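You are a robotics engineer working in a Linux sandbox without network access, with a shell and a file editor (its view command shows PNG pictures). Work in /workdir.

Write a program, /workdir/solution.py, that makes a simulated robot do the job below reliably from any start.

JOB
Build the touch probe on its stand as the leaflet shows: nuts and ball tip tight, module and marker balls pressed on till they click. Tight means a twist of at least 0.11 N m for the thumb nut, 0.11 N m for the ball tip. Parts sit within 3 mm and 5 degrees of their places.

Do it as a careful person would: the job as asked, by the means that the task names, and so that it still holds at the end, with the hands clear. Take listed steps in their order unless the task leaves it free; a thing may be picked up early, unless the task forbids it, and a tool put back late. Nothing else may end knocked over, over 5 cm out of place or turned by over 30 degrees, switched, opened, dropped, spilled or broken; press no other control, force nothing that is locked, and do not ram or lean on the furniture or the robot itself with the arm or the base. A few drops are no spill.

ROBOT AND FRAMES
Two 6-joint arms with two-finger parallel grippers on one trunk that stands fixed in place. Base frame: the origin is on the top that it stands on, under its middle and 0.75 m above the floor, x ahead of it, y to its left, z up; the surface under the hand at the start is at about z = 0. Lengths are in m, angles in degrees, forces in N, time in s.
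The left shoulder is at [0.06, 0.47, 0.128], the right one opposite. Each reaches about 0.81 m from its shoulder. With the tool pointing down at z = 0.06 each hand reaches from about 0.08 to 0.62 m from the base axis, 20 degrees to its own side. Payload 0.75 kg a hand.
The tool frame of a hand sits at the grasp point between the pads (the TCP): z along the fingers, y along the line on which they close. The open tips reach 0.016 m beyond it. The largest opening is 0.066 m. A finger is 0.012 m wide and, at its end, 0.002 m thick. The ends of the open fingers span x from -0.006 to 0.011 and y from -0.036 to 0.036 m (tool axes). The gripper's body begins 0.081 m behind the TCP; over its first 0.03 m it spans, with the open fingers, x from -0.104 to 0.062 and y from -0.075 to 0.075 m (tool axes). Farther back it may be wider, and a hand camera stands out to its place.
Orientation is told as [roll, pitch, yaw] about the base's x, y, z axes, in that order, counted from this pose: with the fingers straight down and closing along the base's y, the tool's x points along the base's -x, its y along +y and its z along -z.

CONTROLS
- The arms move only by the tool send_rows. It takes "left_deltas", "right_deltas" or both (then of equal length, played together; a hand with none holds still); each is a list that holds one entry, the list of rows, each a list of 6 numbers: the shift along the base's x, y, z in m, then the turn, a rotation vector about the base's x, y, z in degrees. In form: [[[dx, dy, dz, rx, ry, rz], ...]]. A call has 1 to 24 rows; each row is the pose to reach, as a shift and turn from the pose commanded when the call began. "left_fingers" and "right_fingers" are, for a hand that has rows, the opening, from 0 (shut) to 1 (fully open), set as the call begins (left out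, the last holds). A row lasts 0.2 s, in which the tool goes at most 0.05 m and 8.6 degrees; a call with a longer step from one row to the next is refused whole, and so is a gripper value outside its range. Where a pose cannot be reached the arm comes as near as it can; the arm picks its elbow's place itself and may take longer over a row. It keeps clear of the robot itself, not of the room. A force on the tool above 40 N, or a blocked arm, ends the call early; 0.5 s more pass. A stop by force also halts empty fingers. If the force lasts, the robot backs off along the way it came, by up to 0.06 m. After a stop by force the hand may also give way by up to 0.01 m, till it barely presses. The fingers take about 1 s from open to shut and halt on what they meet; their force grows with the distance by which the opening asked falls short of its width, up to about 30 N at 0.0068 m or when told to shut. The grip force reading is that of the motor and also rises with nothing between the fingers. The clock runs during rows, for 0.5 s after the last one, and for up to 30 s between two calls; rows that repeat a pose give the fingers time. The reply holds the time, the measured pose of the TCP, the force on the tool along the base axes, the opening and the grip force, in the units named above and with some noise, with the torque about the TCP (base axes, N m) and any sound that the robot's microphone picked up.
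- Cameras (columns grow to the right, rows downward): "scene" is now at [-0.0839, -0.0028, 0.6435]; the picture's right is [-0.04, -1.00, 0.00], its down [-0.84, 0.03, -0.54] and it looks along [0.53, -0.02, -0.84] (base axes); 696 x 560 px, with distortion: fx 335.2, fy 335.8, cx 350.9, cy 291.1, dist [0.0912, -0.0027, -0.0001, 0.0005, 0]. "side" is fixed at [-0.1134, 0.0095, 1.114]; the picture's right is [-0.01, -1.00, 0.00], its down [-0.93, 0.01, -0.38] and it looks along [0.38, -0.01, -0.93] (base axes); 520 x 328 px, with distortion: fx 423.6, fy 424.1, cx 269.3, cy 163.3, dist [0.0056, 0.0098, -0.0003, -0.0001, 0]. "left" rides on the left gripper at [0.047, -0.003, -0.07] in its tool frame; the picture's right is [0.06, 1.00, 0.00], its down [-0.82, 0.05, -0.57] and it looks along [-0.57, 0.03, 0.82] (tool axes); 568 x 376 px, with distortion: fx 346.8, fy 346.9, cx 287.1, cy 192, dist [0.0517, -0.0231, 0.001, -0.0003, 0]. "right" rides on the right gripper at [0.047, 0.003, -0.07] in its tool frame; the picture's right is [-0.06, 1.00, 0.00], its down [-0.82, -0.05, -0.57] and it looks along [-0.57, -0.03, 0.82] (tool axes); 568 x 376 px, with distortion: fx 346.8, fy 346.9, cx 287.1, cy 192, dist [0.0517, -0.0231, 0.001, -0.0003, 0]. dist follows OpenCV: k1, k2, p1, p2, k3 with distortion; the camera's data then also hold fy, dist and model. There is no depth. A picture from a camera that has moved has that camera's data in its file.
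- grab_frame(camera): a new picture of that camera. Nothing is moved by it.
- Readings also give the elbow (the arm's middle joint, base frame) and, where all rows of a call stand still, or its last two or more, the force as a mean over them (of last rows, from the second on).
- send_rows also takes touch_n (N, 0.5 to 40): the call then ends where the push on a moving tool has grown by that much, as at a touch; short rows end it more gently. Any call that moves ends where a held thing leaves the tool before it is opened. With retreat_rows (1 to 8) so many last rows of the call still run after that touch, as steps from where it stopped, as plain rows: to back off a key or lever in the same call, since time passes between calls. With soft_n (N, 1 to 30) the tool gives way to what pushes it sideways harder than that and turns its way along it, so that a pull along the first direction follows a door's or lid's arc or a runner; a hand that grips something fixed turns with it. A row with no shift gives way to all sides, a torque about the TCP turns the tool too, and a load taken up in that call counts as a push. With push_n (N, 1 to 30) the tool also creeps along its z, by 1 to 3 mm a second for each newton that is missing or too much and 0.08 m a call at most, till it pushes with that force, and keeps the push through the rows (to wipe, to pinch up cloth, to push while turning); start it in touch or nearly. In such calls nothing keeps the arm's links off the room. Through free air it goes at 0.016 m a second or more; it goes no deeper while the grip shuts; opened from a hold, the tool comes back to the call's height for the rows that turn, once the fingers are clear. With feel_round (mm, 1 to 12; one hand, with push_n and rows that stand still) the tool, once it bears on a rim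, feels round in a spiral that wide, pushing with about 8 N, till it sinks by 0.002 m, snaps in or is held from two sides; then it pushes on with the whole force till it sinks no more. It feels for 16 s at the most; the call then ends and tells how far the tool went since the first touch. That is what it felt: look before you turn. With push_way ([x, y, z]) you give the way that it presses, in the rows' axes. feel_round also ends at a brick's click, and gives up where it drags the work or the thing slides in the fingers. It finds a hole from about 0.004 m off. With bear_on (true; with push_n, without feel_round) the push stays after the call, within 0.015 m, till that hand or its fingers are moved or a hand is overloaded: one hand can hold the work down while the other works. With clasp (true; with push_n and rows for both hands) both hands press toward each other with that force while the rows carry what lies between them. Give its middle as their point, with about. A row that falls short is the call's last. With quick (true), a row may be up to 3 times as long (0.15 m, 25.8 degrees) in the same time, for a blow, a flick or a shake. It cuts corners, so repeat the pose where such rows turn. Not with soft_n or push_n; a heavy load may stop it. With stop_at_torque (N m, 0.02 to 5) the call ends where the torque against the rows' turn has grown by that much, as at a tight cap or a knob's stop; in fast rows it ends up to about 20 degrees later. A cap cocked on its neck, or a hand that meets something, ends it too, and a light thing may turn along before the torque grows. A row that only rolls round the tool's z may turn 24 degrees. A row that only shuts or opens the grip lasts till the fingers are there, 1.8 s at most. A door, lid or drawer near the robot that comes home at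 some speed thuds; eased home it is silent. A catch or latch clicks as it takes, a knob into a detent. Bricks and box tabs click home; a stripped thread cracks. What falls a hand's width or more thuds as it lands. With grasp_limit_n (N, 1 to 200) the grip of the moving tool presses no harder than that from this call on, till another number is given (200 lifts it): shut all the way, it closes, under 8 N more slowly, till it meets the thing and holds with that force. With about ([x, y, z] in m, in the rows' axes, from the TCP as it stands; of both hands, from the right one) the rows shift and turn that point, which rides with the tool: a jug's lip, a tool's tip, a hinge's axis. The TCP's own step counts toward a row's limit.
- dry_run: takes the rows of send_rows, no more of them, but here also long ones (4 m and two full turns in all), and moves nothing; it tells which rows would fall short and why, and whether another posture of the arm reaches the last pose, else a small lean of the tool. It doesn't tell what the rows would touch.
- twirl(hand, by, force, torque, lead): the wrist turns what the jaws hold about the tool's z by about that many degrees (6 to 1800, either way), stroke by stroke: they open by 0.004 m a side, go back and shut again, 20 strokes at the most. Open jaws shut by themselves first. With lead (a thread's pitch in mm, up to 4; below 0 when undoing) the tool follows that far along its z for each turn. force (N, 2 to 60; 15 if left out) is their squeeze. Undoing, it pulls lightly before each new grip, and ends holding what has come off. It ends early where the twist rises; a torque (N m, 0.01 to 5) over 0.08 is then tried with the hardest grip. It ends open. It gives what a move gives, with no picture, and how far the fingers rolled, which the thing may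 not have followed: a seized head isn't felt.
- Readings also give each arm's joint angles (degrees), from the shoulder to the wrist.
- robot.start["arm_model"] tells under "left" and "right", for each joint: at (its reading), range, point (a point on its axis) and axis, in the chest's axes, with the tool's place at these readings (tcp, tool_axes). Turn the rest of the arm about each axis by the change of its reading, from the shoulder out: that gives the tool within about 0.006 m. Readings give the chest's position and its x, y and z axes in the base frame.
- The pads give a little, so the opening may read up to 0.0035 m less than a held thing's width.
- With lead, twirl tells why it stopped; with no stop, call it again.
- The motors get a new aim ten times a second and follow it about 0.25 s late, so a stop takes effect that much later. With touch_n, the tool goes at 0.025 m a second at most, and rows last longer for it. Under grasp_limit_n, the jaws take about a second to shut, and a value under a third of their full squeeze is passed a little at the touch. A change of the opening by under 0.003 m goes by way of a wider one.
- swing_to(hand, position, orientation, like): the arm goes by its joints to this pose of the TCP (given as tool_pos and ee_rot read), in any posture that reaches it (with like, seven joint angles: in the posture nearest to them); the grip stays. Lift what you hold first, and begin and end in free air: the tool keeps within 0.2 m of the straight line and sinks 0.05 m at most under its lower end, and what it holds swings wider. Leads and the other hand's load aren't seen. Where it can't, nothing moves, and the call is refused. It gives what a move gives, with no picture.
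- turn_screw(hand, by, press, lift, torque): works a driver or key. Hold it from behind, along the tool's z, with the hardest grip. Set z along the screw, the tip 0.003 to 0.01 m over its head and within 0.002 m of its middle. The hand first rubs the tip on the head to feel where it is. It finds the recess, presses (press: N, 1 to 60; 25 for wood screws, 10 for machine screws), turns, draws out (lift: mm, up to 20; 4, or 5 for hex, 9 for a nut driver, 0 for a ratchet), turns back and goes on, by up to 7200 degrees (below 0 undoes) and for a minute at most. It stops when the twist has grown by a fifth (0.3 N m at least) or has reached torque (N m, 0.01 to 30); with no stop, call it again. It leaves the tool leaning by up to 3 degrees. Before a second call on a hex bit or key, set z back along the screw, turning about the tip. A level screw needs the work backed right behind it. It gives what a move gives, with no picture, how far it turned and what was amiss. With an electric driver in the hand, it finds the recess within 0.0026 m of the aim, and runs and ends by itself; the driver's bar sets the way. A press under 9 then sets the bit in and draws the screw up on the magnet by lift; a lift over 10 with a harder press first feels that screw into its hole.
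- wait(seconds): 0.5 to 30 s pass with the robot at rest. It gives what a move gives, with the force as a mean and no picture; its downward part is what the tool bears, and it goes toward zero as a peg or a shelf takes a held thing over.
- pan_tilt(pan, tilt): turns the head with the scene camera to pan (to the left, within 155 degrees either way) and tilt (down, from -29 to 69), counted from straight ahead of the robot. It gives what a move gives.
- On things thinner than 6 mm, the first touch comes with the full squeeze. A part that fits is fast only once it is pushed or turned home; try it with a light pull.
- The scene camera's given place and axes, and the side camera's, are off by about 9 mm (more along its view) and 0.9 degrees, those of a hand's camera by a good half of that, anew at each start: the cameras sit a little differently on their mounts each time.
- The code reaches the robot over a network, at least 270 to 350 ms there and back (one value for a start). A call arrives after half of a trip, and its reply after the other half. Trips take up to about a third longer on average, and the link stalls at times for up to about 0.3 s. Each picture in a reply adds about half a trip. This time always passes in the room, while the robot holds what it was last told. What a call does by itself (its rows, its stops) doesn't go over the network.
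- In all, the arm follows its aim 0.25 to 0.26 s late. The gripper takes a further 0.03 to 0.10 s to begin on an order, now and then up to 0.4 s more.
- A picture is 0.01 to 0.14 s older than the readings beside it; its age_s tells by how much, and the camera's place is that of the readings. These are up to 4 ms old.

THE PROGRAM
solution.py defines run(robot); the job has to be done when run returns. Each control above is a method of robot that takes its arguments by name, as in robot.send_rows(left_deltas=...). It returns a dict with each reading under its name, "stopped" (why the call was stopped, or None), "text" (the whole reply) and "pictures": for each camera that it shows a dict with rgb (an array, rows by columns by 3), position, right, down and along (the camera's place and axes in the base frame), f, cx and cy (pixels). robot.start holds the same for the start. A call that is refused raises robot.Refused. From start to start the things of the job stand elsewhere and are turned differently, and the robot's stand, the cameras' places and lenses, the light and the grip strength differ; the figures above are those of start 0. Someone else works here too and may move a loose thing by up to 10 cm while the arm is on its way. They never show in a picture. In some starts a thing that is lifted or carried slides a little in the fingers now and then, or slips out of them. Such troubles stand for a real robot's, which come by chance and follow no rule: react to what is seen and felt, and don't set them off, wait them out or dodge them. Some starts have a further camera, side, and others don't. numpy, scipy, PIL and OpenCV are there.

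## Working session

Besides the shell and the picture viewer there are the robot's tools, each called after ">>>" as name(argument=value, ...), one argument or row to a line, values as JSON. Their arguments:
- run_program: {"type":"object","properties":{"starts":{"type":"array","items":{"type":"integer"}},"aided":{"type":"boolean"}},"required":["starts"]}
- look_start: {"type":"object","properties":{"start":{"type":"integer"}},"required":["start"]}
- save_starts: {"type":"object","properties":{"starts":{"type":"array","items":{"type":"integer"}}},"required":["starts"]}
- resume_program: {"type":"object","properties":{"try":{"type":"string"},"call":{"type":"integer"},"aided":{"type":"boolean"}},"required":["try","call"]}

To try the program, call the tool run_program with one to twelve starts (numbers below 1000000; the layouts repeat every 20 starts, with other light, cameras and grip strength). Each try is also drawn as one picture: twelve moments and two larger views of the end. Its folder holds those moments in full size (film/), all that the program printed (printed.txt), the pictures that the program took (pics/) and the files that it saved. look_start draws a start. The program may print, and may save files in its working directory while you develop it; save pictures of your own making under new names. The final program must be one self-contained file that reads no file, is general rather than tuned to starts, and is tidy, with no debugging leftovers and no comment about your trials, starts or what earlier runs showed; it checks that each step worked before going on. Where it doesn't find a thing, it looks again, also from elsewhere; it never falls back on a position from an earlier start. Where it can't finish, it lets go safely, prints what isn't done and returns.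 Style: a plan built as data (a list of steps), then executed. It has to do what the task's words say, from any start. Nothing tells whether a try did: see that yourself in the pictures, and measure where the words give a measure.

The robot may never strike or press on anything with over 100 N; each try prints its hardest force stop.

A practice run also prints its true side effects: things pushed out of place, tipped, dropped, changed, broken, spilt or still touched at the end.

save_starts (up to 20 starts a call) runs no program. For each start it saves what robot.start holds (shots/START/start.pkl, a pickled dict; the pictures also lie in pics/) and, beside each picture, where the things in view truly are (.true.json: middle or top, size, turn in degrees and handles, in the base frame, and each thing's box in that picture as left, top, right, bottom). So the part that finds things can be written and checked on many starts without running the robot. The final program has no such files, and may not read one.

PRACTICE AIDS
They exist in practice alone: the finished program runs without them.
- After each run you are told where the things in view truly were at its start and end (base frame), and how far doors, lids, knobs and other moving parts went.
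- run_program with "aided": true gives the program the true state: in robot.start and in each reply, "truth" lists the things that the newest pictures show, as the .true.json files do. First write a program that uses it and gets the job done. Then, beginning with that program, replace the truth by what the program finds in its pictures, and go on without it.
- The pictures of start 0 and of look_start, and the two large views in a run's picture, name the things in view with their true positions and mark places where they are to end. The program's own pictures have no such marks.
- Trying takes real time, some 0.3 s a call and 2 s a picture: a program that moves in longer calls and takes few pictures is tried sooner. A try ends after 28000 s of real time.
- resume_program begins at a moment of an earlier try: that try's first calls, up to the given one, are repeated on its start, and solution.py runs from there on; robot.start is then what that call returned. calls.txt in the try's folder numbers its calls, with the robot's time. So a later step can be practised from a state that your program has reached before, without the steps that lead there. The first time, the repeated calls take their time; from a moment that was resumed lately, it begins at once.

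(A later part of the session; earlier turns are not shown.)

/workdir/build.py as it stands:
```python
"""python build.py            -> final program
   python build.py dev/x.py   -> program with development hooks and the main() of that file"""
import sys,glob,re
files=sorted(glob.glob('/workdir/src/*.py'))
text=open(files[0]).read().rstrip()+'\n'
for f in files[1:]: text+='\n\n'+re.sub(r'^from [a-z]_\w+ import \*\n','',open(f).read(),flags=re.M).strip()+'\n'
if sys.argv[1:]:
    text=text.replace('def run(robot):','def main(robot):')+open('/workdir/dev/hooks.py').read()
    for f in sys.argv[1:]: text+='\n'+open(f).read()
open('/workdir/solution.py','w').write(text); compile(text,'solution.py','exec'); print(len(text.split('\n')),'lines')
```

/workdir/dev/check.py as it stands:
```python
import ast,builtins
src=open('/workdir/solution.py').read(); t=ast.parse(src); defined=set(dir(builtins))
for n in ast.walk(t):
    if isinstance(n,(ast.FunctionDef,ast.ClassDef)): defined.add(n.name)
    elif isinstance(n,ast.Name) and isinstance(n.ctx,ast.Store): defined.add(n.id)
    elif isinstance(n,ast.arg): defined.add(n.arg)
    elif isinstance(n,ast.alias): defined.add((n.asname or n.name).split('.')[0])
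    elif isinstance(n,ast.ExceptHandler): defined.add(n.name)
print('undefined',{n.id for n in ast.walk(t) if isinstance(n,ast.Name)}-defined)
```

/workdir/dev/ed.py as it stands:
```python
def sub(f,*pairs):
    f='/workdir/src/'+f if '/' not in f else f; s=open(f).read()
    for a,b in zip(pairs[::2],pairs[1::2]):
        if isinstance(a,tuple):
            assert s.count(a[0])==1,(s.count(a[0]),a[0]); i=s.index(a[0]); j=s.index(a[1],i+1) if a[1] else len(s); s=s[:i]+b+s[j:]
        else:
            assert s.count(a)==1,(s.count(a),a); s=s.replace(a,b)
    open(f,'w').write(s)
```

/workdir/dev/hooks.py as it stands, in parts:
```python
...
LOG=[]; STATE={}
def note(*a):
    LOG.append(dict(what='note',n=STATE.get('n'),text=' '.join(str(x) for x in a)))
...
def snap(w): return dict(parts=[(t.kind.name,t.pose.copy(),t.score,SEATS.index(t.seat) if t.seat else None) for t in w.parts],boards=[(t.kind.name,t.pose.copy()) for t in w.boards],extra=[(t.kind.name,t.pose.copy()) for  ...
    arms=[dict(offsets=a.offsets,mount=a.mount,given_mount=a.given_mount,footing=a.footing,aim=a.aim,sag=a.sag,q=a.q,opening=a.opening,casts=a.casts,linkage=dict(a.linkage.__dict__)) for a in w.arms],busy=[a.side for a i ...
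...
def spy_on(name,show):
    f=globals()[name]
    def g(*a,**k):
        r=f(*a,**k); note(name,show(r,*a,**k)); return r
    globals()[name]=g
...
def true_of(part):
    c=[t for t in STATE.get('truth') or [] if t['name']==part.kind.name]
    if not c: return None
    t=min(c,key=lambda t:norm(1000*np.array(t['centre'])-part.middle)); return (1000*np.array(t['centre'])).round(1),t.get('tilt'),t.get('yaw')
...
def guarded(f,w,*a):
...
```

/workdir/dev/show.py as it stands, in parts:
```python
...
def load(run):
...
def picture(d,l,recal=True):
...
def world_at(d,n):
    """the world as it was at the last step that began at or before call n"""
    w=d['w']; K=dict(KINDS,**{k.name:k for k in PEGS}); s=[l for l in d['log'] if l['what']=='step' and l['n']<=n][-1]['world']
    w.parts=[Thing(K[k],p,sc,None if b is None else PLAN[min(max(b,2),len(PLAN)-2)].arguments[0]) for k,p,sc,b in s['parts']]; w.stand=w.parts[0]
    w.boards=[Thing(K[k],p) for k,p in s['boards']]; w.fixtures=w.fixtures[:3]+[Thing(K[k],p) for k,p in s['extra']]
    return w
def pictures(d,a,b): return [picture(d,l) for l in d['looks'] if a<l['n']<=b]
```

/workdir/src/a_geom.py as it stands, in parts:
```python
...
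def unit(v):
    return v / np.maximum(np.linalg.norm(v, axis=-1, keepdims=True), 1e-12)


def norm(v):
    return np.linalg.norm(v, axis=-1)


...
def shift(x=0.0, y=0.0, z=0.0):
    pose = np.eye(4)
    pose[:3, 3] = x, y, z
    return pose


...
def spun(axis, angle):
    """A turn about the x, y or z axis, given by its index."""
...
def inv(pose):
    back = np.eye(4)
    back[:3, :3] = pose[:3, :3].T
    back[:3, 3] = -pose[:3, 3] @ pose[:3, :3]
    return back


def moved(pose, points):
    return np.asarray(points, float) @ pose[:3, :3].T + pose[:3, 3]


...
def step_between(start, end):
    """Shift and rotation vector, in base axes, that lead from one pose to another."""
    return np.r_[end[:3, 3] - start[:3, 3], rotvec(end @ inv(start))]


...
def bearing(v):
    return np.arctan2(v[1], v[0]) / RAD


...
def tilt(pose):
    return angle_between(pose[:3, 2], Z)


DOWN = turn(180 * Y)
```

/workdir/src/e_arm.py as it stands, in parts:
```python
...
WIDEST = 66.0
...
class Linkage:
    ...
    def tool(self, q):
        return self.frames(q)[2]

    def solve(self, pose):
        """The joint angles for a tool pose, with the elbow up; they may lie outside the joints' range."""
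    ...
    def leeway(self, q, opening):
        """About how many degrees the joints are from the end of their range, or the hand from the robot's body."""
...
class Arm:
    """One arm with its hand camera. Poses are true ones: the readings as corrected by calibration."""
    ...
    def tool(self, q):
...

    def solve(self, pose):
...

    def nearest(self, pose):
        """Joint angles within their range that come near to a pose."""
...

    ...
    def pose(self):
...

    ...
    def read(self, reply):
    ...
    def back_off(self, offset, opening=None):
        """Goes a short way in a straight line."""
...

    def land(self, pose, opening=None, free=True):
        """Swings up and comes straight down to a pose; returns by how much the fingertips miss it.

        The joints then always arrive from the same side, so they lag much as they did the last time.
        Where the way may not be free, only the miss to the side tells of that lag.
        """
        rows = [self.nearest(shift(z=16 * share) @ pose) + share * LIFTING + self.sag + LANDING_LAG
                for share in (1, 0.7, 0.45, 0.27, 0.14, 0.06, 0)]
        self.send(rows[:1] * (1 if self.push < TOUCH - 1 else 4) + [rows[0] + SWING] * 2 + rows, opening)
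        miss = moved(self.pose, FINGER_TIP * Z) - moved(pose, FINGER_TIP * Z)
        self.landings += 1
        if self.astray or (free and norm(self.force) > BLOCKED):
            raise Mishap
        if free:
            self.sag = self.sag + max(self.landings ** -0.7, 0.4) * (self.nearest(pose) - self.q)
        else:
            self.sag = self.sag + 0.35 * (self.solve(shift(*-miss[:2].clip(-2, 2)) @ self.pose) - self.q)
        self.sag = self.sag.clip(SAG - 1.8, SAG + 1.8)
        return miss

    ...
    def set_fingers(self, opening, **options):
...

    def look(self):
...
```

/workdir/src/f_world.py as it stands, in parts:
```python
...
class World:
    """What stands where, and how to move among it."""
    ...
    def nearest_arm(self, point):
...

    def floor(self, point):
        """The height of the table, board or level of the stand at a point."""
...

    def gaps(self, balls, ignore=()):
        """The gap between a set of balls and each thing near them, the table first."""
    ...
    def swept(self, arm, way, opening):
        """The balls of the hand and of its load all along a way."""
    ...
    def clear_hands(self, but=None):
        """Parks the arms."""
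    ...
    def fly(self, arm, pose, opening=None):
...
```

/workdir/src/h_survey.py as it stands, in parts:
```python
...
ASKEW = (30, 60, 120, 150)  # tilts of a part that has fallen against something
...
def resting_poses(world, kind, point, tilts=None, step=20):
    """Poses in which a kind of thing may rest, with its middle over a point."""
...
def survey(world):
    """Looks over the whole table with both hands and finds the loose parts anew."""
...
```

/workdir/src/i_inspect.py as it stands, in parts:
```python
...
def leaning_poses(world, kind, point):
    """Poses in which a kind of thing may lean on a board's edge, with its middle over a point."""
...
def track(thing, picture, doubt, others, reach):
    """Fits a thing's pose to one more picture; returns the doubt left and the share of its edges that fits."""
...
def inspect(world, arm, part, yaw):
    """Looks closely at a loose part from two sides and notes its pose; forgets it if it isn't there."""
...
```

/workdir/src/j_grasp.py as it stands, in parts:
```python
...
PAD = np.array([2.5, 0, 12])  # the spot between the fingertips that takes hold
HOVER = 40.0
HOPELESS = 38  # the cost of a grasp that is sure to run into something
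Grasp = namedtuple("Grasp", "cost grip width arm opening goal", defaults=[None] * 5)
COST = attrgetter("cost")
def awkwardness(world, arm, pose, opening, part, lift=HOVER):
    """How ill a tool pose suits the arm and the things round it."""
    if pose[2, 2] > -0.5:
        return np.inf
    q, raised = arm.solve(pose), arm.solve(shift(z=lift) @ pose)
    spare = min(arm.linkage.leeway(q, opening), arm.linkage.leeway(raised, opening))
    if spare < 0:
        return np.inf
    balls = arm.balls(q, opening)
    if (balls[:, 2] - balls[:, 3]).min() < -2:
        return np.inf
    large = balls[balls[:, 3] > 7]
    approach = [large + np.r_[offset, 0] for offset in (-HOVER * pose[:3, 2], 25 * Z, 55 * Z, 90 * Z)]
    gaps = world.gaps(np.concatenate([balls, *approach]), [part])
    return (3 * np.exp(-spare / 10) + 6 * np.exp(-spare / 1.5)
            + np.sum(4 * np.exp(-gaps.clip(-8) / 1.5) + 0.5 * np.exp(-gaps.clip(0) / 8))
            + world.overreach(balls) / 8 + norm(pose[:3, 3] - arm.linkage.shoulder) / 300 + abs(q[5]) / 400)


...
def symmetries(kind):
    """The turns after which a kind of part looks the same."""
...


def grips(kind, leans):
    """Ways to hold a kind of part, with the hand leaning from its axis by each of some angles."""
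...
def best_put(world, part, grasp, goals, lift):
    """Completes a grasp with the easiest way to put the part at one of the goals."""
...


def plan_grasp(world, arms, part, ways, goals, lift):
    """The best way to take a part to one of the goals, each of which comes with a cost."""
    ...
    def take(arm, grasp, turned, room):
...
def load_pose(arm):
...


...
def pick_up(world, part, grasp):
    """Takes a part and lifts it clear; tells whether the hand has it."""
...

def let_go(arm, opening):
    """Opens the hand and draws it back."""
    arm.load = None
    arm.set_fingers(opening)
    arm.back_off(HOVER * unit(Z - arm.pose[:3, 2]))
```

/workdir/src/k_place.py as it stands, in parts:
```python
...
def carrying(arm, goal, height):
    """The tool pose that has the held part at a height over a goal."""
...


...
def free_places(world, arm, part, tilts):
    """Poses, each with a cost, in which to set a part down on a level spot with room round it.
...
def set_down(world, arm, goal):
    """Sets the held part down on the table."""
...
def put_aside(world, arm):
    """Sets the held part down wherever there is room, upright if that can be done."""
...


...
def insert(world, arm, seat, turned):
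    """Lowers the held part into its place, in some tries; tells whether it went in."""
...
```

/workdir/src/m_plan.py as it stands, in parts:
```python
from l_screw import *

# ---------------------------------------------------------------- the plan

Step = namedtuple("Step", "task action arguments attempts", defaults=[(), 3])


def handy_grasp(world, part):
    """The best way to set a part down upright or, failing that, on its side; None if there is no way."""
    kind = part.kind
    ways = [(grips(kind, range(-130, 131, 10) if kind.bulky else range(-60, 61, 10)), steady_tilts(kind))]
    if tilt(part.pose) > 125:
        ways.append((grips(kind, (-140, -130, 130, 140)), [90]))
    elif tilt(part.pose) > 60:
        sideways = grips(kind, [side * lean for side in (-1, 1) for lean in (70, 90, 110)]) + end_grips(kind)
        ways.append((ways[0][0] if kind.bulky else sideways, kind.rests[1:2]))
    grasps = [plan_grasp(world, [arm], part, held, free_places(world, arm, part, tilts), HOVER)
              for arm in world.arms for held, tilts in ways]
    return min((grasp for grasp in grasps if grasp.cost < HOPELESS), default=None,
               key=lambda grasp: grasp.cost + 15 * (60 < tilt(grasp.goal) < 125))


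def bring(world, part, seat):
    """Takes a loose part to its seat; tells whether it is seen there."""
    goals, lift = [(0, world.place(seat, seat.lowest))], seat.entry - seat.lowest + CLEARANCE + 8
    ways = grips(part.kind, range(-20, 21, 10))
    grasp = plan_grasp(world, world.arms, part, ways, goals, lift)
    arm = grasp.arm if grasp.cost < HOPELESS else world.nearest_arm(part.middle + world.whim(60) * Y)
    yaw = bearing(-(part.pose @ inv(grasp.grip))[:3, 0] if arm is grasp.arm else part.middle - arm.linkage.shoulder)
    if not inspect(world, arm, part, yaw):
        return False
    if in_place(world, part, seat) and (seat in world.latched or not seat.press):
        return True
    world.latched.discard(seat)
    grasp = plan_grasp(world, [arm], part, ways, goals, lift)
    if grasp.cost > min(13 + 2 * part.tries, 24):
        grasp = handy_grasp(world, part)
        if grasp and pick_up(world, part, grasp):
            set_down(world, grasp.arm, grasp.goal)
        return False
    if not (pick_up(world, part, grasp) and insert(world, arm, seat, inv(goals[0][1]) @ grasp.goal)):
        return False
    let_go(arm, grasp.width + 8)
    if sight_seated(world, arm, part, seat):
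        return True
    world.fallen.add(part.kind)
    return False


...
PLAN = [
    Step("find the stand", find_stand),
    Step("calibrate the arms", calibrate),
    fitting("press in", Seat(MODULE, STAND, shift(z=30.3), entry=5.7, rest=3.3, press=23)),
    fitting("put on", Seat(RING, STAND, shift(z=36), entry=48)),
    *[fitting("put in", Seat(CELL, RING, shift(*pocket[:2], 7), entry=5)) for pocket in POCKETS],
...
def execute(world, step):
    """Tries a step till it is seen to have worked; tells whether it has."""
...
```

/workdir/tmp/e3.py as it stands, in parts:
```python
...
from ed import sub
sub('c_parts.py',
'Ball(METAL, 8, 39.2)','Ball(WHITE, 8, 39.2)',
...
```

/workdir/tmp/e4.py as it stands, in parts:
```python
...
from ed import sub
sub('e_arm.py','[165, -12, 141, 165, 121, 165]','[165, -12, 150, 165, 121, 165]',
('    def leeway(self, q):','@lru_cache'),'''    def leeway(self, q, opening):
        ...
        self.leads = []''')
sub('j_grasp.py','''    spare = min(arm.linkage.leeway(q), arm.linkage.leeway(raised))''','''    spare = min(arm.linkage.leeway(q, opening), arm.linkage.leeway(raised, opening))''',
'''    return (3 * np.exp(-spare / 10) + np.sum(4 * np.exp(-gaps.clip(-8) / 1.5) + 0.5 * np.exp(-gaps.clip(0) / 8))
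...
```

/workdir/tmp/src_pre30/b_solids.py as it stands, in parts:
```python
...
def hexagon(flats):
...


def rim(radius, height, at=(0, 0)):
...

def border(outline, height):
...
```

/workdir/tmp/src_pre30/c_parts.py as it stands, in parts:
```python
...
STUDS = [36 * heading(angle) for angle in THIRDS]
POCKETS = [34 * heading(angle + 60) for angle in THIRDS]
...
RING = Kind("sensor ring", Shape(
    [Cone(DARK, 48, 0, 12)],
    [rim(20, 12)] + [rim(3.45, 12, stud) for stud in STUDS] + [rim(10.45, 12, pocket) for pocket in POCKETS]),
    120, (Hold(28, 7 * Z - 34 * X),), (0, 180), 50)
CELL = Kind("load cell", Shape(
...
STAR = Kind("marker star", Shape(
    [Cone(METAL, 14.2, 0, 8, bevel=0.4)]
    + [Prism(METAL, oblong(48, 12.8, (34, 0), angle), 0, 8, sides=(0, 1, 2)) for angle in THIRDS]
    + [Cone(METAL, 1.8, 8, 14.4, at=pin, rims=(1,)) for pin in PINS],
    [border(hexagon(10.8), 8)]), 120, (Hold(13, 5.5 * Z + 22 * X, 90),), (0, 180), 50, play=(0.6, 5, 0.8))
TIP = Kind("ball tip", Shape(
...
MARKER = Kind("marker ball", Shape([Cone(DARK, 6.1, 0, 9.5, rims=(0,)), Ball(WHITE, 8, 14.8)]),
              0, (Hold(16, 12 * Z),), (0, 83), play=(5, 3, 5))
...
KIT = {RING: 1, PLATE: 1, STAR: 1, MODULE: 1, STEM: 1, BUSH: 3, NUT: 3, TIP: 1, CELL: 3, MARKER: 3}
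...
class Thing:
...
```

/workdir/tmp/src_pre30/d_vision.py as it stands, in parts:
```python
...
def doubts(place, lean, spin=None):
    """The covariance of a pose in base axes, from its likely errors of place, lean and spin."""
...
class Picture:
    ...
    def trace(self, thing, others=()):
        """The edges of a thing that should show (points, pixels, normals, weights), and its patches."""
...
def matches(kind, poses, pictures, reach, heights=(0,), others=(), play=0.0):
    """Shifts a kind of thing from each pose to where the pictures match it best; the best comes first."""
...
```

```bash
cd /workdir && cat > tmp/t96.py <<'EOF'
import sys; sys.path.insert(0,'dev')
from show import *
import re
for run in sorted(sum([glob.glob('runs/'+a+'*') for a in sys.argv[1:]],[])):
    if not os.path.exists(run+'/data.pkl'): continue
    d=load(run[5:])
    for l in d['log']:
        if l['what']=='note' and re.match('judge (ring|star)',l['text']):
            w=world_at(d,l['n']-1); kind=RING if 'ring' in l['text'] else STAR
            at=np.array([float(x) for x in re.findall(r'-?\d+\.?\d*',l['text'])[:3]]); P=[picture(d,m) for m in d['looks'] if m['n']<=l['n']][-2:] if 0 else pictures(d,l['n']-8,l['n'])[-2:]
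            others=[o for o in w.parts if o.kind is not kind and norm(o.middle-at)<150]; out=[]
            for lean in (0,180):
                best=[]
                for guess in matches(kind,resting_poses(w,kind,at*[1,1,0],[lean],12),P,9,(-8,-4,0,4,8),others,play=.6)[:2]:
                    doubt,sc=doubts(1.5,3,8),[]
                    for p in 2*P: doubt,sh=track(guess,p,doubt,others,2.5); sc.append((guess.score,sh,p.trace(guess,others).weights.sum()))
                    best.append((*np.mean(sc[len(P):],0),guess.bottom-w.floor(at)))
                out.append(np.array(max(best)))
            print(run[5:],l['n'],kind.name[-4:],out[0],out[1],'ratio',(out[0]/out[1])[:3])
EOF
timeout 550 python tmp/t96.py 029 027
```

```text
027_start80 176 star [  0.65   0.84 496.83  -1.15] [  0.71   0.84 380.25  -7.62] ratio [0.91 0.99 1.31]
027_start81 226 star [  0.6    0.78 518.78  -2.17] [  0.66   0.78 399.82  -8.56] ratio [0.91 0.99 1.3 ]
027_start81 248 star [  0.67   0.83 499.94  -2.71] [  0.77   0.86 382.32  -9.14] ratio [0.87 0.96 1.31]
027_start81 253 star [  0.64   0.76 481.41  -2.45] [  0.74   0.76 366.49  -8.41] ratio [0.87 1.   1.31]
027_start81 275 star [  0.67   0.84 499.95  -2.62] [  0.77   0.87 382.55  -9.03] ratio [0.88 0.97 1.31]
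027_start81 280 star [  0.64   0.78 481.54  -2.74] [  0.74   0.79 365.68  -8.86] ratio [0.87 0.99 1.32]
027_start81 303 star [  0.68   0.83 488.49  -2.33] [  0.78   0.86 370.63  -8.75] ratio [0.87 0.96 1.32]
027_start81 318 star [  0.64   0.82 481.69  -1.37] [  0.73   0.84 368.43  -7.58] ratio [0.88 0.98 1.31]
027_start81 348 star [  0.29   0.3  414.73  10.23] [  0.37   0.34 328.     8.75] ratio [0.76 0.9  1.26]
027_start85 171 star [  0.66   0.81 501.55  -0.91] [  0.73   0.82 384.84  -7.4 ] ratio [0.9  0.98 1.3 ]
027_start88 172 star [  0.67   0.84 491.13  -0.88] [  0.74   0.77 395.6   -4.18] ratio [0.91 1.09 1.24]
027_start92 197 star [  0.61   0.81 486.29  -0.78] [  0.68   0.81 370.19  -7.36] ratio [0.9  1.   1.31]
027_start99 173 star [  0.59   0.73 536.89  -2.05] [  0.64   0.71 416.93  -7.77] ratio [0.91 1.02 1.29]
029_start101 158 ring [  0.84   0.87 430.71   0.22] [  0.89   0.85 147.33   0.41] ratio [0.94 1.02 2.92]
029_start101 929 star [  0.57   0.8  494.96  -1.67] [  0.61   0.79 384.81  -7.76] ratio [0.92 1.01 1.29]
029_start103 139 ring [  0.85   0.88 440.31  -0.76] [  0.84   0.87 148.35  -0.34] ratio [1.02 1.02 2.97]
029_start103 927 star [  0.51   0.55 485.6   -0.59] [  0.55   0.48 388.08  -6.81] ratio [0.94 1.15 1.25]
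029_start105 137 ring [  0.86   0.89 440.65   0.68] [  0.88   0.89 148.89   1.03] ratio [0.98 1.   2.96]
029_start105 171 ring [  0.37   0.28 195.34 -12.12] [ 0.48  0.32 65.99 -4.24] ratio [0.77 0.87 2.96]
029_start105 175 ring [  0.39   0.27 223.67  -2.68] [ 0.43  0.25 83.43 -2.51] ratio [0.91 1.08 2.68]
029_start105 180 ring [  0.41   0.26 256.24   6.08] [ 0.5   0.29 93.7   6.76] ratio [0.83 0.89 2.73]
029_start105 204 ring [  0.6    0.59 440.53   0.52] [  0.84   0.9  148.6    0.68] ratio [0.72 0.66 2.96]
029_start105 211 ring [  0.07   0.1  430.55  -1.49] [  0.07   0.13 140.72   2.96] ratio [1.06 0.77 3.06]
029_start105 224 ring [  0.61   0.56 433.81   1.1 ] [  0.91   0.9  142.08   1.18] ratio [0.67 0.62 3.05]
029_start108 151 ring [  0.62   0.43 439.49   1.59] [  0.73   0.47 149.85   0.89] ratio [0.84 0.92 2.93]
029_start108 922 star [  0.6    0.64 500.67   0.36] [  0.6    0.51 388.17  -0.77] ratio [1.   1.27 1.29]
029_start108 929 star [  0.61   0.64 522.79   0.51] [  0.62   0.48 388.62  -1.65] ratio [0.99 1.31 1.35]
029_start108 959 star [  0.64   0.84 476.53  -1.32] [  0.73   0.84 363.49  -7.8 ] ratio [0.88 1.   1.31]
029_start113 136 ring [  0.86   0.9  440.3    0.19] [  0.89   0.91 150.26   0.57] ratio [0.97 0.99 2.93]
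029_start115 175 ring [  0.67   0.42 441.03   3.93] [  0.79   0.53 147.71   1.5 ] ratio [0.84 0.8  2.99]
029_start115 199 ring [  0.86   0.86 441.18  -0.47] [  0.89   0.87 149.22  -0.13] ratio [0.96 0.98 2.96]
029_start115 896 star [  0.65   0.81 496.35  -2.09] [  0.7    0.81 386.59  -8.25] ratio [0.94 1.01 1.28]
029_start115 916 star [  0.69   0.84 488.98  -1.11] [  0.77   0.85 378.02  -7.42] ratio [0.9  1.   1.29]
```

```bash
cd /workdir && cat > tmp/e.py <<'EOF'
import sys; sys.path.insert(0,'dev')
from ed import sub
sub('c_parts.py',
'''    [rim(20, 12)] + [rim(3.45, 12, stud) for stud in STUDS] + [rim(10.45, 12, pocket) for pocket in POCKETS]),
    120,''','''    [rim(20, 0), rim(20, 12)] + [rim(3.45, z, stud) for stud in STUDS for z in (0, 12)]
    + [rim(10.45, 12, pocket) for pocket in POCKETS]), 120,''',
'''    [border(hexagon(10.8), 8)]), 120, (Hold''','''    [border(hexagon(10.8), z) for z in (0, 8)]),
    120, (Hold''')
EOF
python tmp/e.py; cat > tmp/t97.py <<'EOF'
"""all candidate verdicts of every judge call -> tmp/judge_X.pkl"""
import sys; sys.path.insert(0,'dev')
from show import *
import re
out=[]
for run in sorted(sum([glob.glob('runs/'+a+'*') for a in sys.argv[2:]],[])):
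    if not os.path.exists(run+'/data.pkl'): continue
    d=load(run[5:]); done=set()
    for l in d['log']:
        if l['what']=='call' and l['r'].get('truth'): truth=l['r']['truth']
        if l['what']=='step': n0=l['n']; i=l['i']
        if l['what']=='note' and l['text'].startswith('judge') and l['n'] not in done:
            done.add(l['n']); w=world_at(d,n0); kind=[k for k in KIT if k.name.split()[-1]==l['text'].split()[1]][0]
            at=np.array([float(x) for x in re.findall(r'-?\d+\.?\d*',l['text'])[:3]]); P=pictures(d,n0,l['n'])[-2:]
            T=[t for t in truth if t['name']==kind.name and norm(1000*np.array(t['centre'])-at)<(40 if kind.bulky else 16)]
            if not P or not (T or kind is MARKER): continue
            c=[o for o in w.loose if o.kind is kind]
            if not c: continue
            part=min(c,key=lambda o:norm(o.middle-at)); point=part.middle*[1,1,0]
            others=[o for o in w.parts if o is not part and norm(o.middle-at)<150]; leaning=leaning_poses(w,kind,point)
            fam={lean:(resting_poses(w,kind,point,[lean],12),8 if lean else 3 if leaning else .4) for lean in kind.rests}
            fam.update(lean=(leaning,8),twelve=(resting_poses(w,kind,point,[12],45),8),askew=(resting_poses(w,kind,point,ASKEW,30),10),same=([part.pose],10))
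            V=[]
            for name,(poses,ld) in fam.items():
                for guess in matches(kind,poses,P,9,(-8,-4,0,4,8),others,play=.6)[:3] if poses else []:
                    doubt,sc=doubts(1.5,ld,8),[]
                    for p in 2*P: doubt,sh=track(guess,p,doubt,others,2.5); sc.append((guess.score,sh,p.trace(guess,others).weights.sum()))
                    V.append((name,tilt(guess.pose),*np.mean(sc[len(P):],0),guess.bottom,w.floor(point),guess.pose))
            out.append(dict(run=run[5:],n=l['n'],kind=kind.name,true=T[0] if T else None,V=V))
    pickle.dump(out,open(f'tmp/judge_{sys.argv[1]}.pkl','wb'))
EOF
(timeout 2400 python tmp/t97.py a 029 > tmp/d1.txt 2>&1 &); (timeout 2400 python tmp/t97.py b 027 026 > tmp/d2.txt 2>&1 &) ; sleep 20; cat tmp/d1.txt tmp/d2.txt
```

```text
(no output)
```

```bash
cd /workdir && git status >/dev/null 2>&1; mv src/m_plan.py src/n_plan.py && cat > tmp/e.py <<'EOF'
import sys; sys.path.insert(0,'dev')
from ed import sub
s=open('src/n_plan.py').read(); i=s.index('def handy_grasp'); j=s.index('def bring')
open('src/m_turn.py','w').write('''from l_screw import *

# ---------------------------------------------------------------- making a part easy to take

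MEETINGS = [shift(x, y, z) @ spun(2, yaw) @ spun(1, 90) @ spun(2, spin) for x, y, z, yaw, spin in itertools.product(
    (170, 240), (-100, 0, 100), (180, 250), (-110, -90, -70, 70, 90, 110), range(0, 360, 30))]


'''+s[i:j]+'''def taking_over(world, giver):
    """The best way for the other hand to take a held part from its upper side, and where the hands meet for that."""
    def cost(arm, grip, goal):
        return sum(awkwardness(world, arm, goal @ inv(grip) @ shift(z=-back), WIDEST, part, 0) for back in (0, 120))

    part, taker = giver.load, next(arm for arm in world.arms if arm is not giver)
    width, taken = part.kind.holds[0].width, moved(inv(giver.grip), PAD)
    ways = [shift(z=-3) @ way.grip @ turned for way in grips(part.kind, [0]) for turned in symmetries(part.kind)]
    return min((Grasp(cost(giver, giver.grip, goal) + cost(taker, grip, goal), grip, width, taker, width + 16, goal)
                for grip in ways if norm(moved(inv(grip), PAD) - taken) > 25 for goal in MEETINGS), key=COST)


def hand_over(world, giver, grasp):
    """Passes the held part to the other hand."""
    part, taker = giver.load, grasp.arm
    world.busy.add(taker)
    world.fly(taker, grasp.goal @ inv(grasp.grip) @ shift(z=-120), grasp.opening)
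    world.fly(giver, carrying(giver, grasp.goal, 0) @ shift(z=-120))
    giver.advance(carrying(giver, grasp.goal, 0))
    try:
        taker.advance(load_pose(giver) @ inv(grasp.grip))
        taker.set_fingers(0)
        if -5 < taker.opening - grasp.width < 3.5:
            taker.load, taker.grip = part, grasp.grip
    finally:
        free = giver if taker.load else taker
        let_go(free, grasp.opening, 120)


def make_handy(world, part):
    """Sets a part down where and how it is easier to take."""
    if part.kind.bulky and tilt(part.pose) > 150:
        grasp = plan_grasp(world, world.arms, part, grips(part.kind, (170, 180, 190)), [(0, part.pose)], HOVER)
        if grasp.cost < HOPELESS and pick_up(world, part, grasp):
            passing = taking_over(world, grasp.arm)
            if passing.cost < HOPELESS:
                hand_over(world, grasp.arm, passing)
            put_aside(world, next(arm for arm in world.arms if arm.load))
    else:
        grasp = handy_grasp(world, part)
        if grasp and pick_up(world, part, grasp):
            set_down(world, grasp.arm, grasp.goal)
''')
open('src/n_plan.py','w').write((s[:i]+s[j:]).replace('from l_screw','from m_turn'))
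sub('n_plan.py','''        grasp = handy_grasp(world, part)
        if grasp and pick_up(world, part, grasp):
            set_down(world, grasp.arm, grasp.goal)
''','''        make_handy(world, part)
''')
sub('j_grasp.py','def let_go(arm, opening):','def let_go(arm, opening, distance=HOVER):',
'arm.back_off(HOVER * unit(Z - arm.pose[:3, 2]))','arm.back_off(-distance * unit(arm.pose[:3, 2] * [1, 1, 2.5]))')
sub('e_arm.py','''    def land(self''','''    def advance(self, pose):
        """Goes to a pose along the fingers' direction, in stages that tell how far the joints lag."""
        for back in (90, 55, 28, 0):
            wanted = self.nearest(pose @ shift(z=-back))
            self.move([wanted], pace=12)
            self.sag = self.sag + 0.7 * (wanted - self.q).clip(-1, 1)

    def land(self''')
EOF
python tmp/e.py; cat > tmp/t98.py <<'EOF'
import sys; sys.path.insert(0,'dev')
from show import *
d=load('029_start101')
for n,kind in ((158,RING),(929,STAR)):
  w=world_at(d,n); part=[p for p in w.loose if p.kind is kind][0]
  for at in ((200,150),(400,-130)):
    part.pose=resting_poses(w,kind,np.array([*at,0.]),[180])[3]; t=time.time()
    g=plan_grasp(w,w.arms,part,grips(kind,(170,180,190)),[(0,part.pose)],HOVER); print(kind.name,at,round(g.cost,1),g.arm.side,tilt(g.grip))
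    G=g.arm; G.load,G.grip=part,g.grip; G.q=G.solve(shift(z=35)@part.pose@inv(g.grip)); G.opening=g.width
    o=taking_over(w,G); T=o.arm; x,y,_=T.linkage.shoulder; T.q=T.solve(shift(x+190,y,260)@DOWN)
    print('  ',round(o.cost,1),o.goal[:3,3],o.goal[:3,2],G.solve(o.goal@inv(G.grip)).round(),T.solve(o.goal@inv(o.grip)).round(),round(time.time()-t,1))
    def mover(A,B):
        def move(way,opening=None,pace=45):
            b=w.swept(A,[A.q]+list(way),44); c=w.swept(B,[B.q],28)
            print('     ',A.side,len(way),'world gap',w.gaps(b,[part]).min().round(),'other',(norm(b[::3,None,:3]-c[:,:3])-b[::3,3:]-c[:,3]).min().round(),'leeway',min(A.linkage.leeway(q,44) for a,e in zip([A.q]+list(way),way) for q in np.linspace(a,e,20)).round()); A.q=way[-1]
        return move
    G.move,T.move=mover(G,T),mover(T,G)
    w.fly(T,o.goal@inv(o.grip)@shift(z=-120),44); w.fly(G,carrying(G,o.goal,0)@shift(z=-120)); G.move([G.solve(carrying(G,o.goal,0))]); G.load=None; T.move([T.solve(o.goal@inv(o.grip))])
    G.back_off(-120*G.pose[:3,2]); T.load,T.grip=part,o.grip; w.busy={G,T}; w.clear_hands(T)
    goals=[(c+tilt(goal)/15,goal) for c,goal in free_places(w,T,part,(0,12,30,50,90))]; b=best_put(w,part,Grasp(0,T.grip,28,T),goals,HOVER); print('   put',b.cost,tilt(b.goal)); w.fly(T,carrying(T,b.goal,50)); T.load=None
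EOF
python tmp/t98.py
```

```text
sensor ring (200, 150) 5.2 left 0.0
   inf [ 170. -100.  180.] [-0.34 -0.94  0.  ] [ -62.  -47.   87. -120.   57.  -72.] [  77.  -97.  143. -167.   47.   78.] 0.2
      right 1 world gap 202.0 other 291.0 leeway 0.0
      left 7 world gap 27.0 other 197.0 leeway 30.0
      left 1 world gap 26.0 other 111.0 leeway 35.0
      right 1 world gap 138.0 other 14.0 leeway -2.0
      left 10 world gap 28.0 other 14.0 leeway 35.0
      left 4 world gap 32.0 other 111.0 leeway 24.0
   put 7.5761886081855865 11.999999999999986
      right 1 world gap 40.0 other 494.0 leeway -2.0
sensor ring (400, -130) 6.1 right 0.0
   inf [ 170. -100.  180.] [-0.34 -0.94  0.  ] [  74.  -15.   22.   36.  170. -121.] [ -88.   -6.   -0.  105.  154. -163.] 0.3
      left 1 world gap -7.0 other 105.0 leeway 0.0
      right 7 world gap 15.0 other -39.0 leeway 0.0
      right 1 world gap 1.0 other -41.0 leeway -49.0
      left 1 world gap -7.0 other -40.0 leeway -33.0
      right 10 world gap -3.0 other -35.0 leeway -49.0
      right 1 world gap 38.0 other -33.0 leeway 0.0
   put 10.738449829379585 11.999999999999986
      left 1 world gap -4.0 other 289.0 leeway -33.0
marker star (200, 150) 4.3 left 0.0
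   inf [ 170. -100.  180.] [-0.34 -0.94  0.  ] [ -65.  -50.   92. -123.   57.  142.] [  83.  -90.  144. -160.   55.  106.] 0.3
      right 1 world gap 160.0 other 270.0 leeway 0.0
      left 4 world gap 23.0 other 181.0 leeway 20.0
      left 1 world gap 38.0 other 94.0 leeway 20.0
      right 1 world gap 119.0 other 5.0 leeway 0.0
      left 10 world gap 40.0 other 7.0 leeway 20.0
      left 1 world gap 88.0 other 109.0 leeway 20.0
   put 7.850587352568951 11.999999999999986
      right 1 world gap 46.0 other 497.0 leeway 5.0
marker star (400, -130) 5.2 right 0.0
   inf [ 170. -100.  180.] [-0.34 -0.94  0.  ] [ 73. -17.  22.  42. 173. -84.] [-87.  -2.  -0.  95. 155.  96.] 0.3
      left 1 world gap -5.0 other 89.0 leeway 0.0
      right 7 world gap 28.0 other -43.0 leeway 0.0
      right 1 world gap 13.0 other -44.0 leeway -52.0
      left 1 world gap -5.0 other -44.0 leeway -34.0
      right 10 world gap 2.0 other -33.0 leeway -52.0
      right 1 world gap 62.0 other -27.0 leeway 0.0
   put 11.859113859546866 11.999999999999986
      left 1 world gap 22.0 other 293.0 leeway -34.0
```

```bash
cd /workdir && cat > tmp/e.py <<'EOF'
import sys; sys.path.insert(0,'dev')
from ed import sub
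sub('j_grasp.py','    if pose[2, 2] > -0.5:\n','    if pose[2, 2] > -0.5 and pose[2, 3] < 130:\n')
EOF
python tmp/e.py; python tmp/t98.py
```

```text
sensor ring (200, 150) 5.2 left 0.0
   7.5 [240. 100. 250.] [ 0. -1.  0.] [ -40.  -90.  121. -113.   55.    8.] [ 66. -65.  97. 144.  38.  27.] 12.0
      right 1 world gap 142.0 other 137.0 leeway 23.0
      left 1 world gap 23.0 other 128.0 leeway 20.0
      left 1 world gap 186.0 other 110.0 leeway 20.0
      right 1 world gap 106.0 other 14.0 leeway 21.0
      left 10 world gap 198.0 other 14.0 leeway 20.0
      left 1 world gap 198.0 other 111.0 leeway 20.0
   put 7.5761886081855865 11.999999999999986
      right 7 world gap 24.0 other 286.0 leeway 10.0
sensor ring (400, -130) 6.1 right 0.0
   7.5 [240.   0. 250.] [0. 1. 0.] [ 60. -78. 115. 139.  45.  29.] [ -52.  -78.  108. -122.   45.   13.] 11.1
      left 1 world gap 198.0 other 277.0 leeway 24.0
      right 7 world gap 15.0 other 162.0 leeway 16.0
      right 1 world gap 135.0 other 110.0 leeway 16.0
      left 1 world gap 180.0 other 14.0 leeway 26.0
      right 10 world gap 135.0 other 14.0 leeway 16.0
      right 1 world gap 142.0 other 111.0 leeway 16.0
   put 10.738449829379585 11.999999999999986
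      left 1 world gap 50.0 other 368.0 leeway 23.0
marker star (200, 150) 4.3 left 0.0
   7.4 [240.   0. 250.] [ 0. -1.  0.] [ -57.  -78.  111. -130.   42.  -10.] [ 50. -74. 109. 128.  50. -53.] 12.6
      right 1 world gap 174.0 other 213.0 leeway 23.0
      left 1 world gap 27.0 other 201.0 leeway 22.0
      left 1 world gap 156.0 other 108.0 leeway 22.0
      right 1 world gap 174.0 other 6.0 leeway 24.0
      left 10 world gap 156.0 other 7.0 leeway 22.0
      left 1 world gap 160.0 other 109.0 leeway 22.0
   put 7.850587352568951 11.999999999999986
      right 1 world gap 47.0 other 398.0 leeway 21.0
marker star (400, -130) 5.2 right 0.0
   7.4 [240.   0. 250.] [0. 1. 0.] [ 51. -73. 108. 128.  49. -53.] [ -56.  -80.  112. -129.   43.  -11.] 12.4
      left 1 world gap 160.0 other 282.0 leeway 21.0
      right 7 world gap 28.0 other 170.0 leeway 25.0
      right 1 world gap 174.0 other 108.0 leeway 25.0
      left 1 world gap 160.0 other 7.0 leeway 21.0
      right 10 world gap 174.0 other 5.0 leeway 25.0
      right 1 world gap 174.0 other 109.0 leeway 23.0
   put 11.74009253107763 11.999999999999986
      left 1 world gap 38.0 other 342.0 leeway 15.0
```

```bash
cd /workdir && cat > tmp/e.py <<'EOF'
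import sys; sys.path.insert(0,'dev')
from ed import sub
sub('m_turn.py',('MEETINGS = ','\n\n\ndef handy'),'''MEETINGS = [shift(230, y, z) @ spun(0, lean) @ spun(2, spin)
            for y in (-80, 0, 80) for z in (200, 250) for lean in (-90, 90) for spin in range(0, 360, 20)]''')
EOF
python tmp/e.py; python tmp/t80.py | cut -c1-220; cat dev/m_top.py; cat tmp/d1.txt tmp/d2.txt
```

```text
011_start20 9 
    143 sensor ring at [293.  40. 148.] dt 6 ['travel', 'fly'] ->  (array([157., -50.,   7.]), 0, 175.0)
011_start23 9
011_start26 0
011_start29 9
012_start0 0
012_start1 0
013_start20 0
013_start23 0
013_start34 0
013_start38 0
014_start20 10
014_start23 4
014_start34 10 
    379 tool plate at [436. 187. 123.] dt 2 ['back_off', 'steer'] ->  (array([437., 194.,  54.]), 0, -36.0)
014_start38 4
015_start20 0
016_start20 0
017_start0 0
017_start14 0
018_start20 0
019_start34 0
020_start20 0
021_start20 0
022_start20 0
023_start20 0
024_start40 16
024_start43 6 
    243 tool plate at [324. -58. 186.] dt 7 ['insert', 'line_up'] -> None
024_start46 15
024_start49 20 
    948 marker star at [ 125. -146.   59.] dt 3 ['travel', 'fly'] ->  (array([ 139., -136.,    7.]), 0, 111.0) 
    988 ball tip at [322. -49. 202.] dt 7 ['travel', 'fly'] ->  (array([ 325., -163.,   10.]), 96, -100.0)
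024_start54 10 
    233 load cell at [349. -17.  96.] dt 7 ['insert', 'line_up'] ->  (array([ 459., -457.,   15.]), 0, 178.0) 
    406 load cell at [349. -20. 107.] dt 5 ['travel', 'fly'] ->  (array([ 309., -552.,    7.]), 0, 78.0)
024_start58 14 
    272 amplifier module at [188. -72.  64.] dt 189 ['travel', 'fly'] ->  (array([185., -66.,  12.]), 0, 135.0)
025_start0 0
026_start61 3
026_start64 3
026_start65 10
026_start67 5
026_start68 0
026_start70 8
026_start73 3
026_start75 1
026_start76 1
026_start79 6 
    246 tool plate at [327.  13. 168.] dt 9 ['travel', 'fly'] ->  (array([428.,  11.,  24.]), 118, 110.0)
027_start80 12 
    337 marker ball at [127.  22.  74.] dt 37 ['travel', 'fly'] -> None
027_start81 25 
    175 probe stem at [313. -48. 185.] dt 5 ['travel', 'fly'] ->  (array([ 187., -112.,   28.]), 180, 142.0)
027_start85 8
027_start88 12
027_start92 12
027_start99 23
028_start0 0
029_start101 22 
    243 load cell at [ 179. -153.   58.] dt 3 ['pick_up', 'back_off'] ->  (array([ 207., -245.,    7.]), 0, 116.0) 
    573 thumb nut at [232. -71.  55.] dt 2 ['pick_up', 'back_off'] ->  (array([ 340., -556.,    8.]), 0, -149.0)
029_start103 21 
    187 load cell at [ 474. -140.   52.] dt 2 ['pick_up', 'back_off'] ->  (array([ 531., -271.,    7.]), 0, 50.0)
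029_start105 12 
    150 sensor ring at [272.  47. 143.] dt 16 ['travel', 'fly'] ->  (array([329.,  49.,  39.]), 28, 34.0) 
    189 sensor ring at [378. 150. 219.] dt 5 ['travel', 'fly'] ->  (array([413.,  27.,   6.]), 180, 106.0)
029_start108 22 
    549 thumb nut at [422.  44. 207.] dt 5 ['travel', 'fly'] ->  (array([ 357., -193.,   16.]), 0, 138.0)
029_start113 15 
    523 thumb nut at [264.  71. 151.] dt 48 ['insert', 'line_up'] ->  (array([262.,  81.,  88.]), 0, -26.0) 
    683 thumb nut at [263.  13. 147.] dt 26 ['insert', 'line_up'] ->  (array([262.,  18.,  88.]), 0, 148.0) 
    710 thumb nut at [264.  15. 177.] dt 3 ['pick_up', 'back_off'] ->  (array([255.,  65.,  82.]), 0, -138.0) 
    737 thumb nut at [256.  68. 146.] dt 2 ['pick_up', 'back_off'] ->  (array([255.,  10.,  88.]), 0, 142.0) 
    775 thumb nut at [259.  15. 133.] dt 3 ['travel', 'fly'] ->  (array([307.,  42.,  82.]), 0, -25.0) 
    807 thumb nut at [309.  43. 134.] dt 2 ['pick_up', 'back_off'] ->  (array([256.,  12.,  88.]), 0, 134.0) 
    848 thumb nut at [267.   6. 160.] dt 3 ['pick_up', 'back_off'] ->  (array([248.,  68.,  82.]), 0, -122.0)
029_start115 27 
    183 sensor ring at [431. 281.  96.] dt 5 ['travel', 'fly'] ->  (array([397., 368.,  14.]), 0, 26.0) 
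    1068 marker ball at [ 159. -111.   29.] dt 24 ['put_aside', 'set_down'] ->  (array([ 308., -206.,    7.]), 81, 146.0)
# short plan: plate straight on the flange, then the top parts
_P=list(PLAN)
_P[5][1].pose=shift(z=36); _P[5][1].entry=48
_co=carry_out
def carry_out(w,plan): _co(w,[_P[5]]+[p for p in _P if p[1].kind in(STEM,STAR,TIP,MARKER)])
```

```bash
cd /workdir && cat > dev/m_flip.py <<'EOF'
# turns the ring and the star upside down by a hand-over, and has the program turn them back
_adv=Arm.advance
def advance(s,pose):
    other=[a for a in STATE['world'].arms if a is not s][0]
    _move=s.move
    def move(way,**k):
        _move(way,**k); note('advance',s.side,'miss',step_between(s.tool(way[-1]),s.pose),'F',s.force)
        back=norm(s.pose[:3,3]-pose[:3,3])
        if other.load and 40<back<70:
            p=s.look(); t=Thing(other.load.kind,load_pose(other)); _,sh=track(t,p,doubts(3,2),[],10); note('   seen',round(sh,2),step_between(inv(s.pose)@other.load.pose,inv(s.pose)@t.pose))
    s.move=move
    try: _adv(s,pose)
    finally: del s.move
Arm.advance=advance
spy_on('hand_over',lambda r,w,g,gr:([a.load is not None for a in w.arms],gr.arm.opening))
def upset(w,part):
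    global grips
    arm=w.nearest_arm(part.middle); inspect(w,arm,part,bearing(part.middle-arm.linkage.shoulder))
    g=plan_grasp(w,[arm],part,grips(part.kind,(-10,0,10)),[(0,part.pose)],HOVER)
    if not(g.cost<HOPELESS and pick_up(w,part,g)): return False
    _g=grips; grips=lambda k,l:_g(k,[180])
    o=taking_over(w,arm); grips=_g
    hand_over(w,arm,o); T=o.arm
    if T.load: set_down(w,T,best_put(w,part,Grasp(0,T.grip,T.opening,T),[(0,p) for c,p in free_places(w,T,part,[180])],HOVER).goal); w.fallen.add(part.kind); return True
def right(w,part):
    arm=w.nearest_arm(part.middle); part.tries+=1
    if part not in w.parts or not inspect(w,arm,part,bearing(part.middle-arm.linkage.shoulder)): return True
    if tilt(part.pose)<30: return True
    make_handy(w,part)
def main(robot):
    w=World(robot); execute(w,PLAN[0]); execute(w,PLAN[1]); survey(w)
    for kind in (RING,STAR):
        for part in [p for p in w.parts if p.kind is kind]:
            for f in (upset,right):
                LOG.append(dict(what='step',n=STATE['n'],i=3,world=snap(w))); note('==== step',3,f.__name__,kind.name)
                r=execute(w,Step('x',lambda w,p:guarded(f,w,p),[part],3)); print(kind.name,f.__name__,r,true_of(part))
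EOF
python build.py dev/m_flip.py; python dev/check.py; sleep 400; ls -la tmp/judge_*; pgrep -f t97
```

```text
2171 lines
undefined set()
-rw-r--r-- 1 agent agent 663171 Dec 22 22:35 tmp/judge_a.pkl
-rw-r--r-- 1 agent agent 450043 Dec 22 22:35 tmp/judge_b.pkl
8320
8322
```

```bash
cd /workdir && sleep 120; pgrep -f t97; cat tmp/d1.txt tmp/d2.txt; cat > tmp/t99.py <<'EOF'
import pickle,numpy as np,collections
J=pickle.load(open('tmp/judge_a.pkl','rb'))+pickle.load(open('tmp/judge_b.pkl','rb'))
J=[j for j in J if j['true']]; print(len(J))
def err(j,v):
    t=j['true']['tilt']; e=abs(v[1]-t)
    if j['kind'] in('spring bush','probe stem'): e=min(e,abs(180-v[1]-t))
    return e
def test(key,show=False):
    bad=[]; margins=[]
    for j in J:
        K=[(key(v),err(j,v),v) for v in j['V']]; b=max(K,key=lambda k:k[0])
        good=[k[0] for k in K if k[1]<9]; wrong=[k[0] for k in K if k[1]>=9]
        if good and wrong: margins.append(max(good)/max(wrong))
        if b[1]>=9: bad.append(f"{j['run'][9:]}:{j['n']} {j['kind'][-4:]} true {j['true']['tilt']} got {b[2][0]}/{b[2][1]:.0f} {b[2][2]:.2f}"+(f" m{margins[-1]:.2f}" if good else ' none'))
    print(len(bad),'margins',np.percentile(margins,[2,5,10,25,50]).round(2))
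    if show: print('   '+'\n   '.join(bad))
def fav(v,up=1.15): return {0:up,'lean':1.05,'twelve':1.05,'same':1.05}.get(v[0],1)*(.7 if v[5]<-6 else 1)
test(lambda v:fav(v)*v[2],True)
test(lambda v:fav(v)*(v[2]+v[3])/2,True)
test(lambda v:fav(v)*v[3])
test(lambda v:fav(v)*(v[2]+v[3])/2*v[4]**.15)
test(lambda v:fav(v)*(v[2]+v[3])/2*v[4]**.3)
test(lambda v:fav(v,1.1)*(v[2]+v[3])/2*v[4]**.15)
test(lambda v:fav(v,1.2)*(v[2]+v[3])/2)
EOF
python tmp/t99.py
```

```text
8320
8322
260
27 margins [0.87 0.93 0.99 1.13 1.32]
   105:171 ring true 28 got same/152 0.66 m0.56
   105:175 ring true 28 got askew/152 0.70 m0.83
   108:111 dule true 10 got 0/0 0.58 m1.00
   108:118 dule true 10 got 0/1 0.61 m0.95
   108:125 dule true 10 got 0/0 0.59 m0.99
   108:922 star true 8 got 180/173 0.70 m0.99
   113:758  nut true 0 got same/20 0.65 m0.74
   113:765  nut true 0 got same/15 0.67 m0.84
   113:827  nut true 0 got same/25 0.53 m0.86
   113:834  nut true 0 got same/31 0.55 m0.93
   113:841  nut true 0 got same/30 0.56 m0.77
   68:111 dule true 10 got 0/0 0.59 m0.93
   68:118 dule true 10 got 0/0 0.61 m0.92
   68:125 dule true 10 got 0/0 0.61 m0.90
   68:132 dule true 10 got 0/1 0.60 m0.90
   68:139 dule true 10 got 0/0 0.55 m0.99
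   68:146 dule true 10 got 0/1 0.61 m0.93
   68:153 dule true 10 got 0/1 0.58 m0.98
   68:160 dule true 10 got 0/1 0.62 m0.90
   68:167 dule true 10 got 0/0 0.58 m0.93
   68:174 dule true 10 got 0/0 0.58 m0.93
   68:181 dule true 10 got 0/0 0.59 m0.94
   68:188 dule true 10 got 0/0 0.59 m0.95
   68:195 dule true 10 got 0/0 0.57 m0.95
   68:202 dule true 10 got 0/0 0.58 m0.95
   68:209 dule true 10 got 0/1 0.61 m0.93
   73:184 cell true 0 got 180/174 0.60 m0.98
7 margins [0.99 1.07 1.15 1.24 1.42]
   105:171 ring true 28 got same/152 0.66 m0.46
   105:175 ring true 28 got askew/152 0.70 m0.64
   113:758  nut true 0 got twelve/11 0.64 m0.73
   113:765  nut true 0 got same/15 0.67 m0.82
   113:827  nut true 0 got same/25 0.53 m0.99
   113:834  nut true 0 got same/31 0.55 m1.00
   113:841  nut true 0 got same/30 0.56 m0.82
6 margins [0.97 1.12 1.17 1.32 1.5 ]
6 margins [1.   1.1  1.17 1.26 1.46]
6 margins [0.99 1.12 1.17 1.3  1.47]
7 margins [0.97 1.06 1.15 1.24 1.41]
6 margins [1.   1.1  1.14 1.26 1.46]
```

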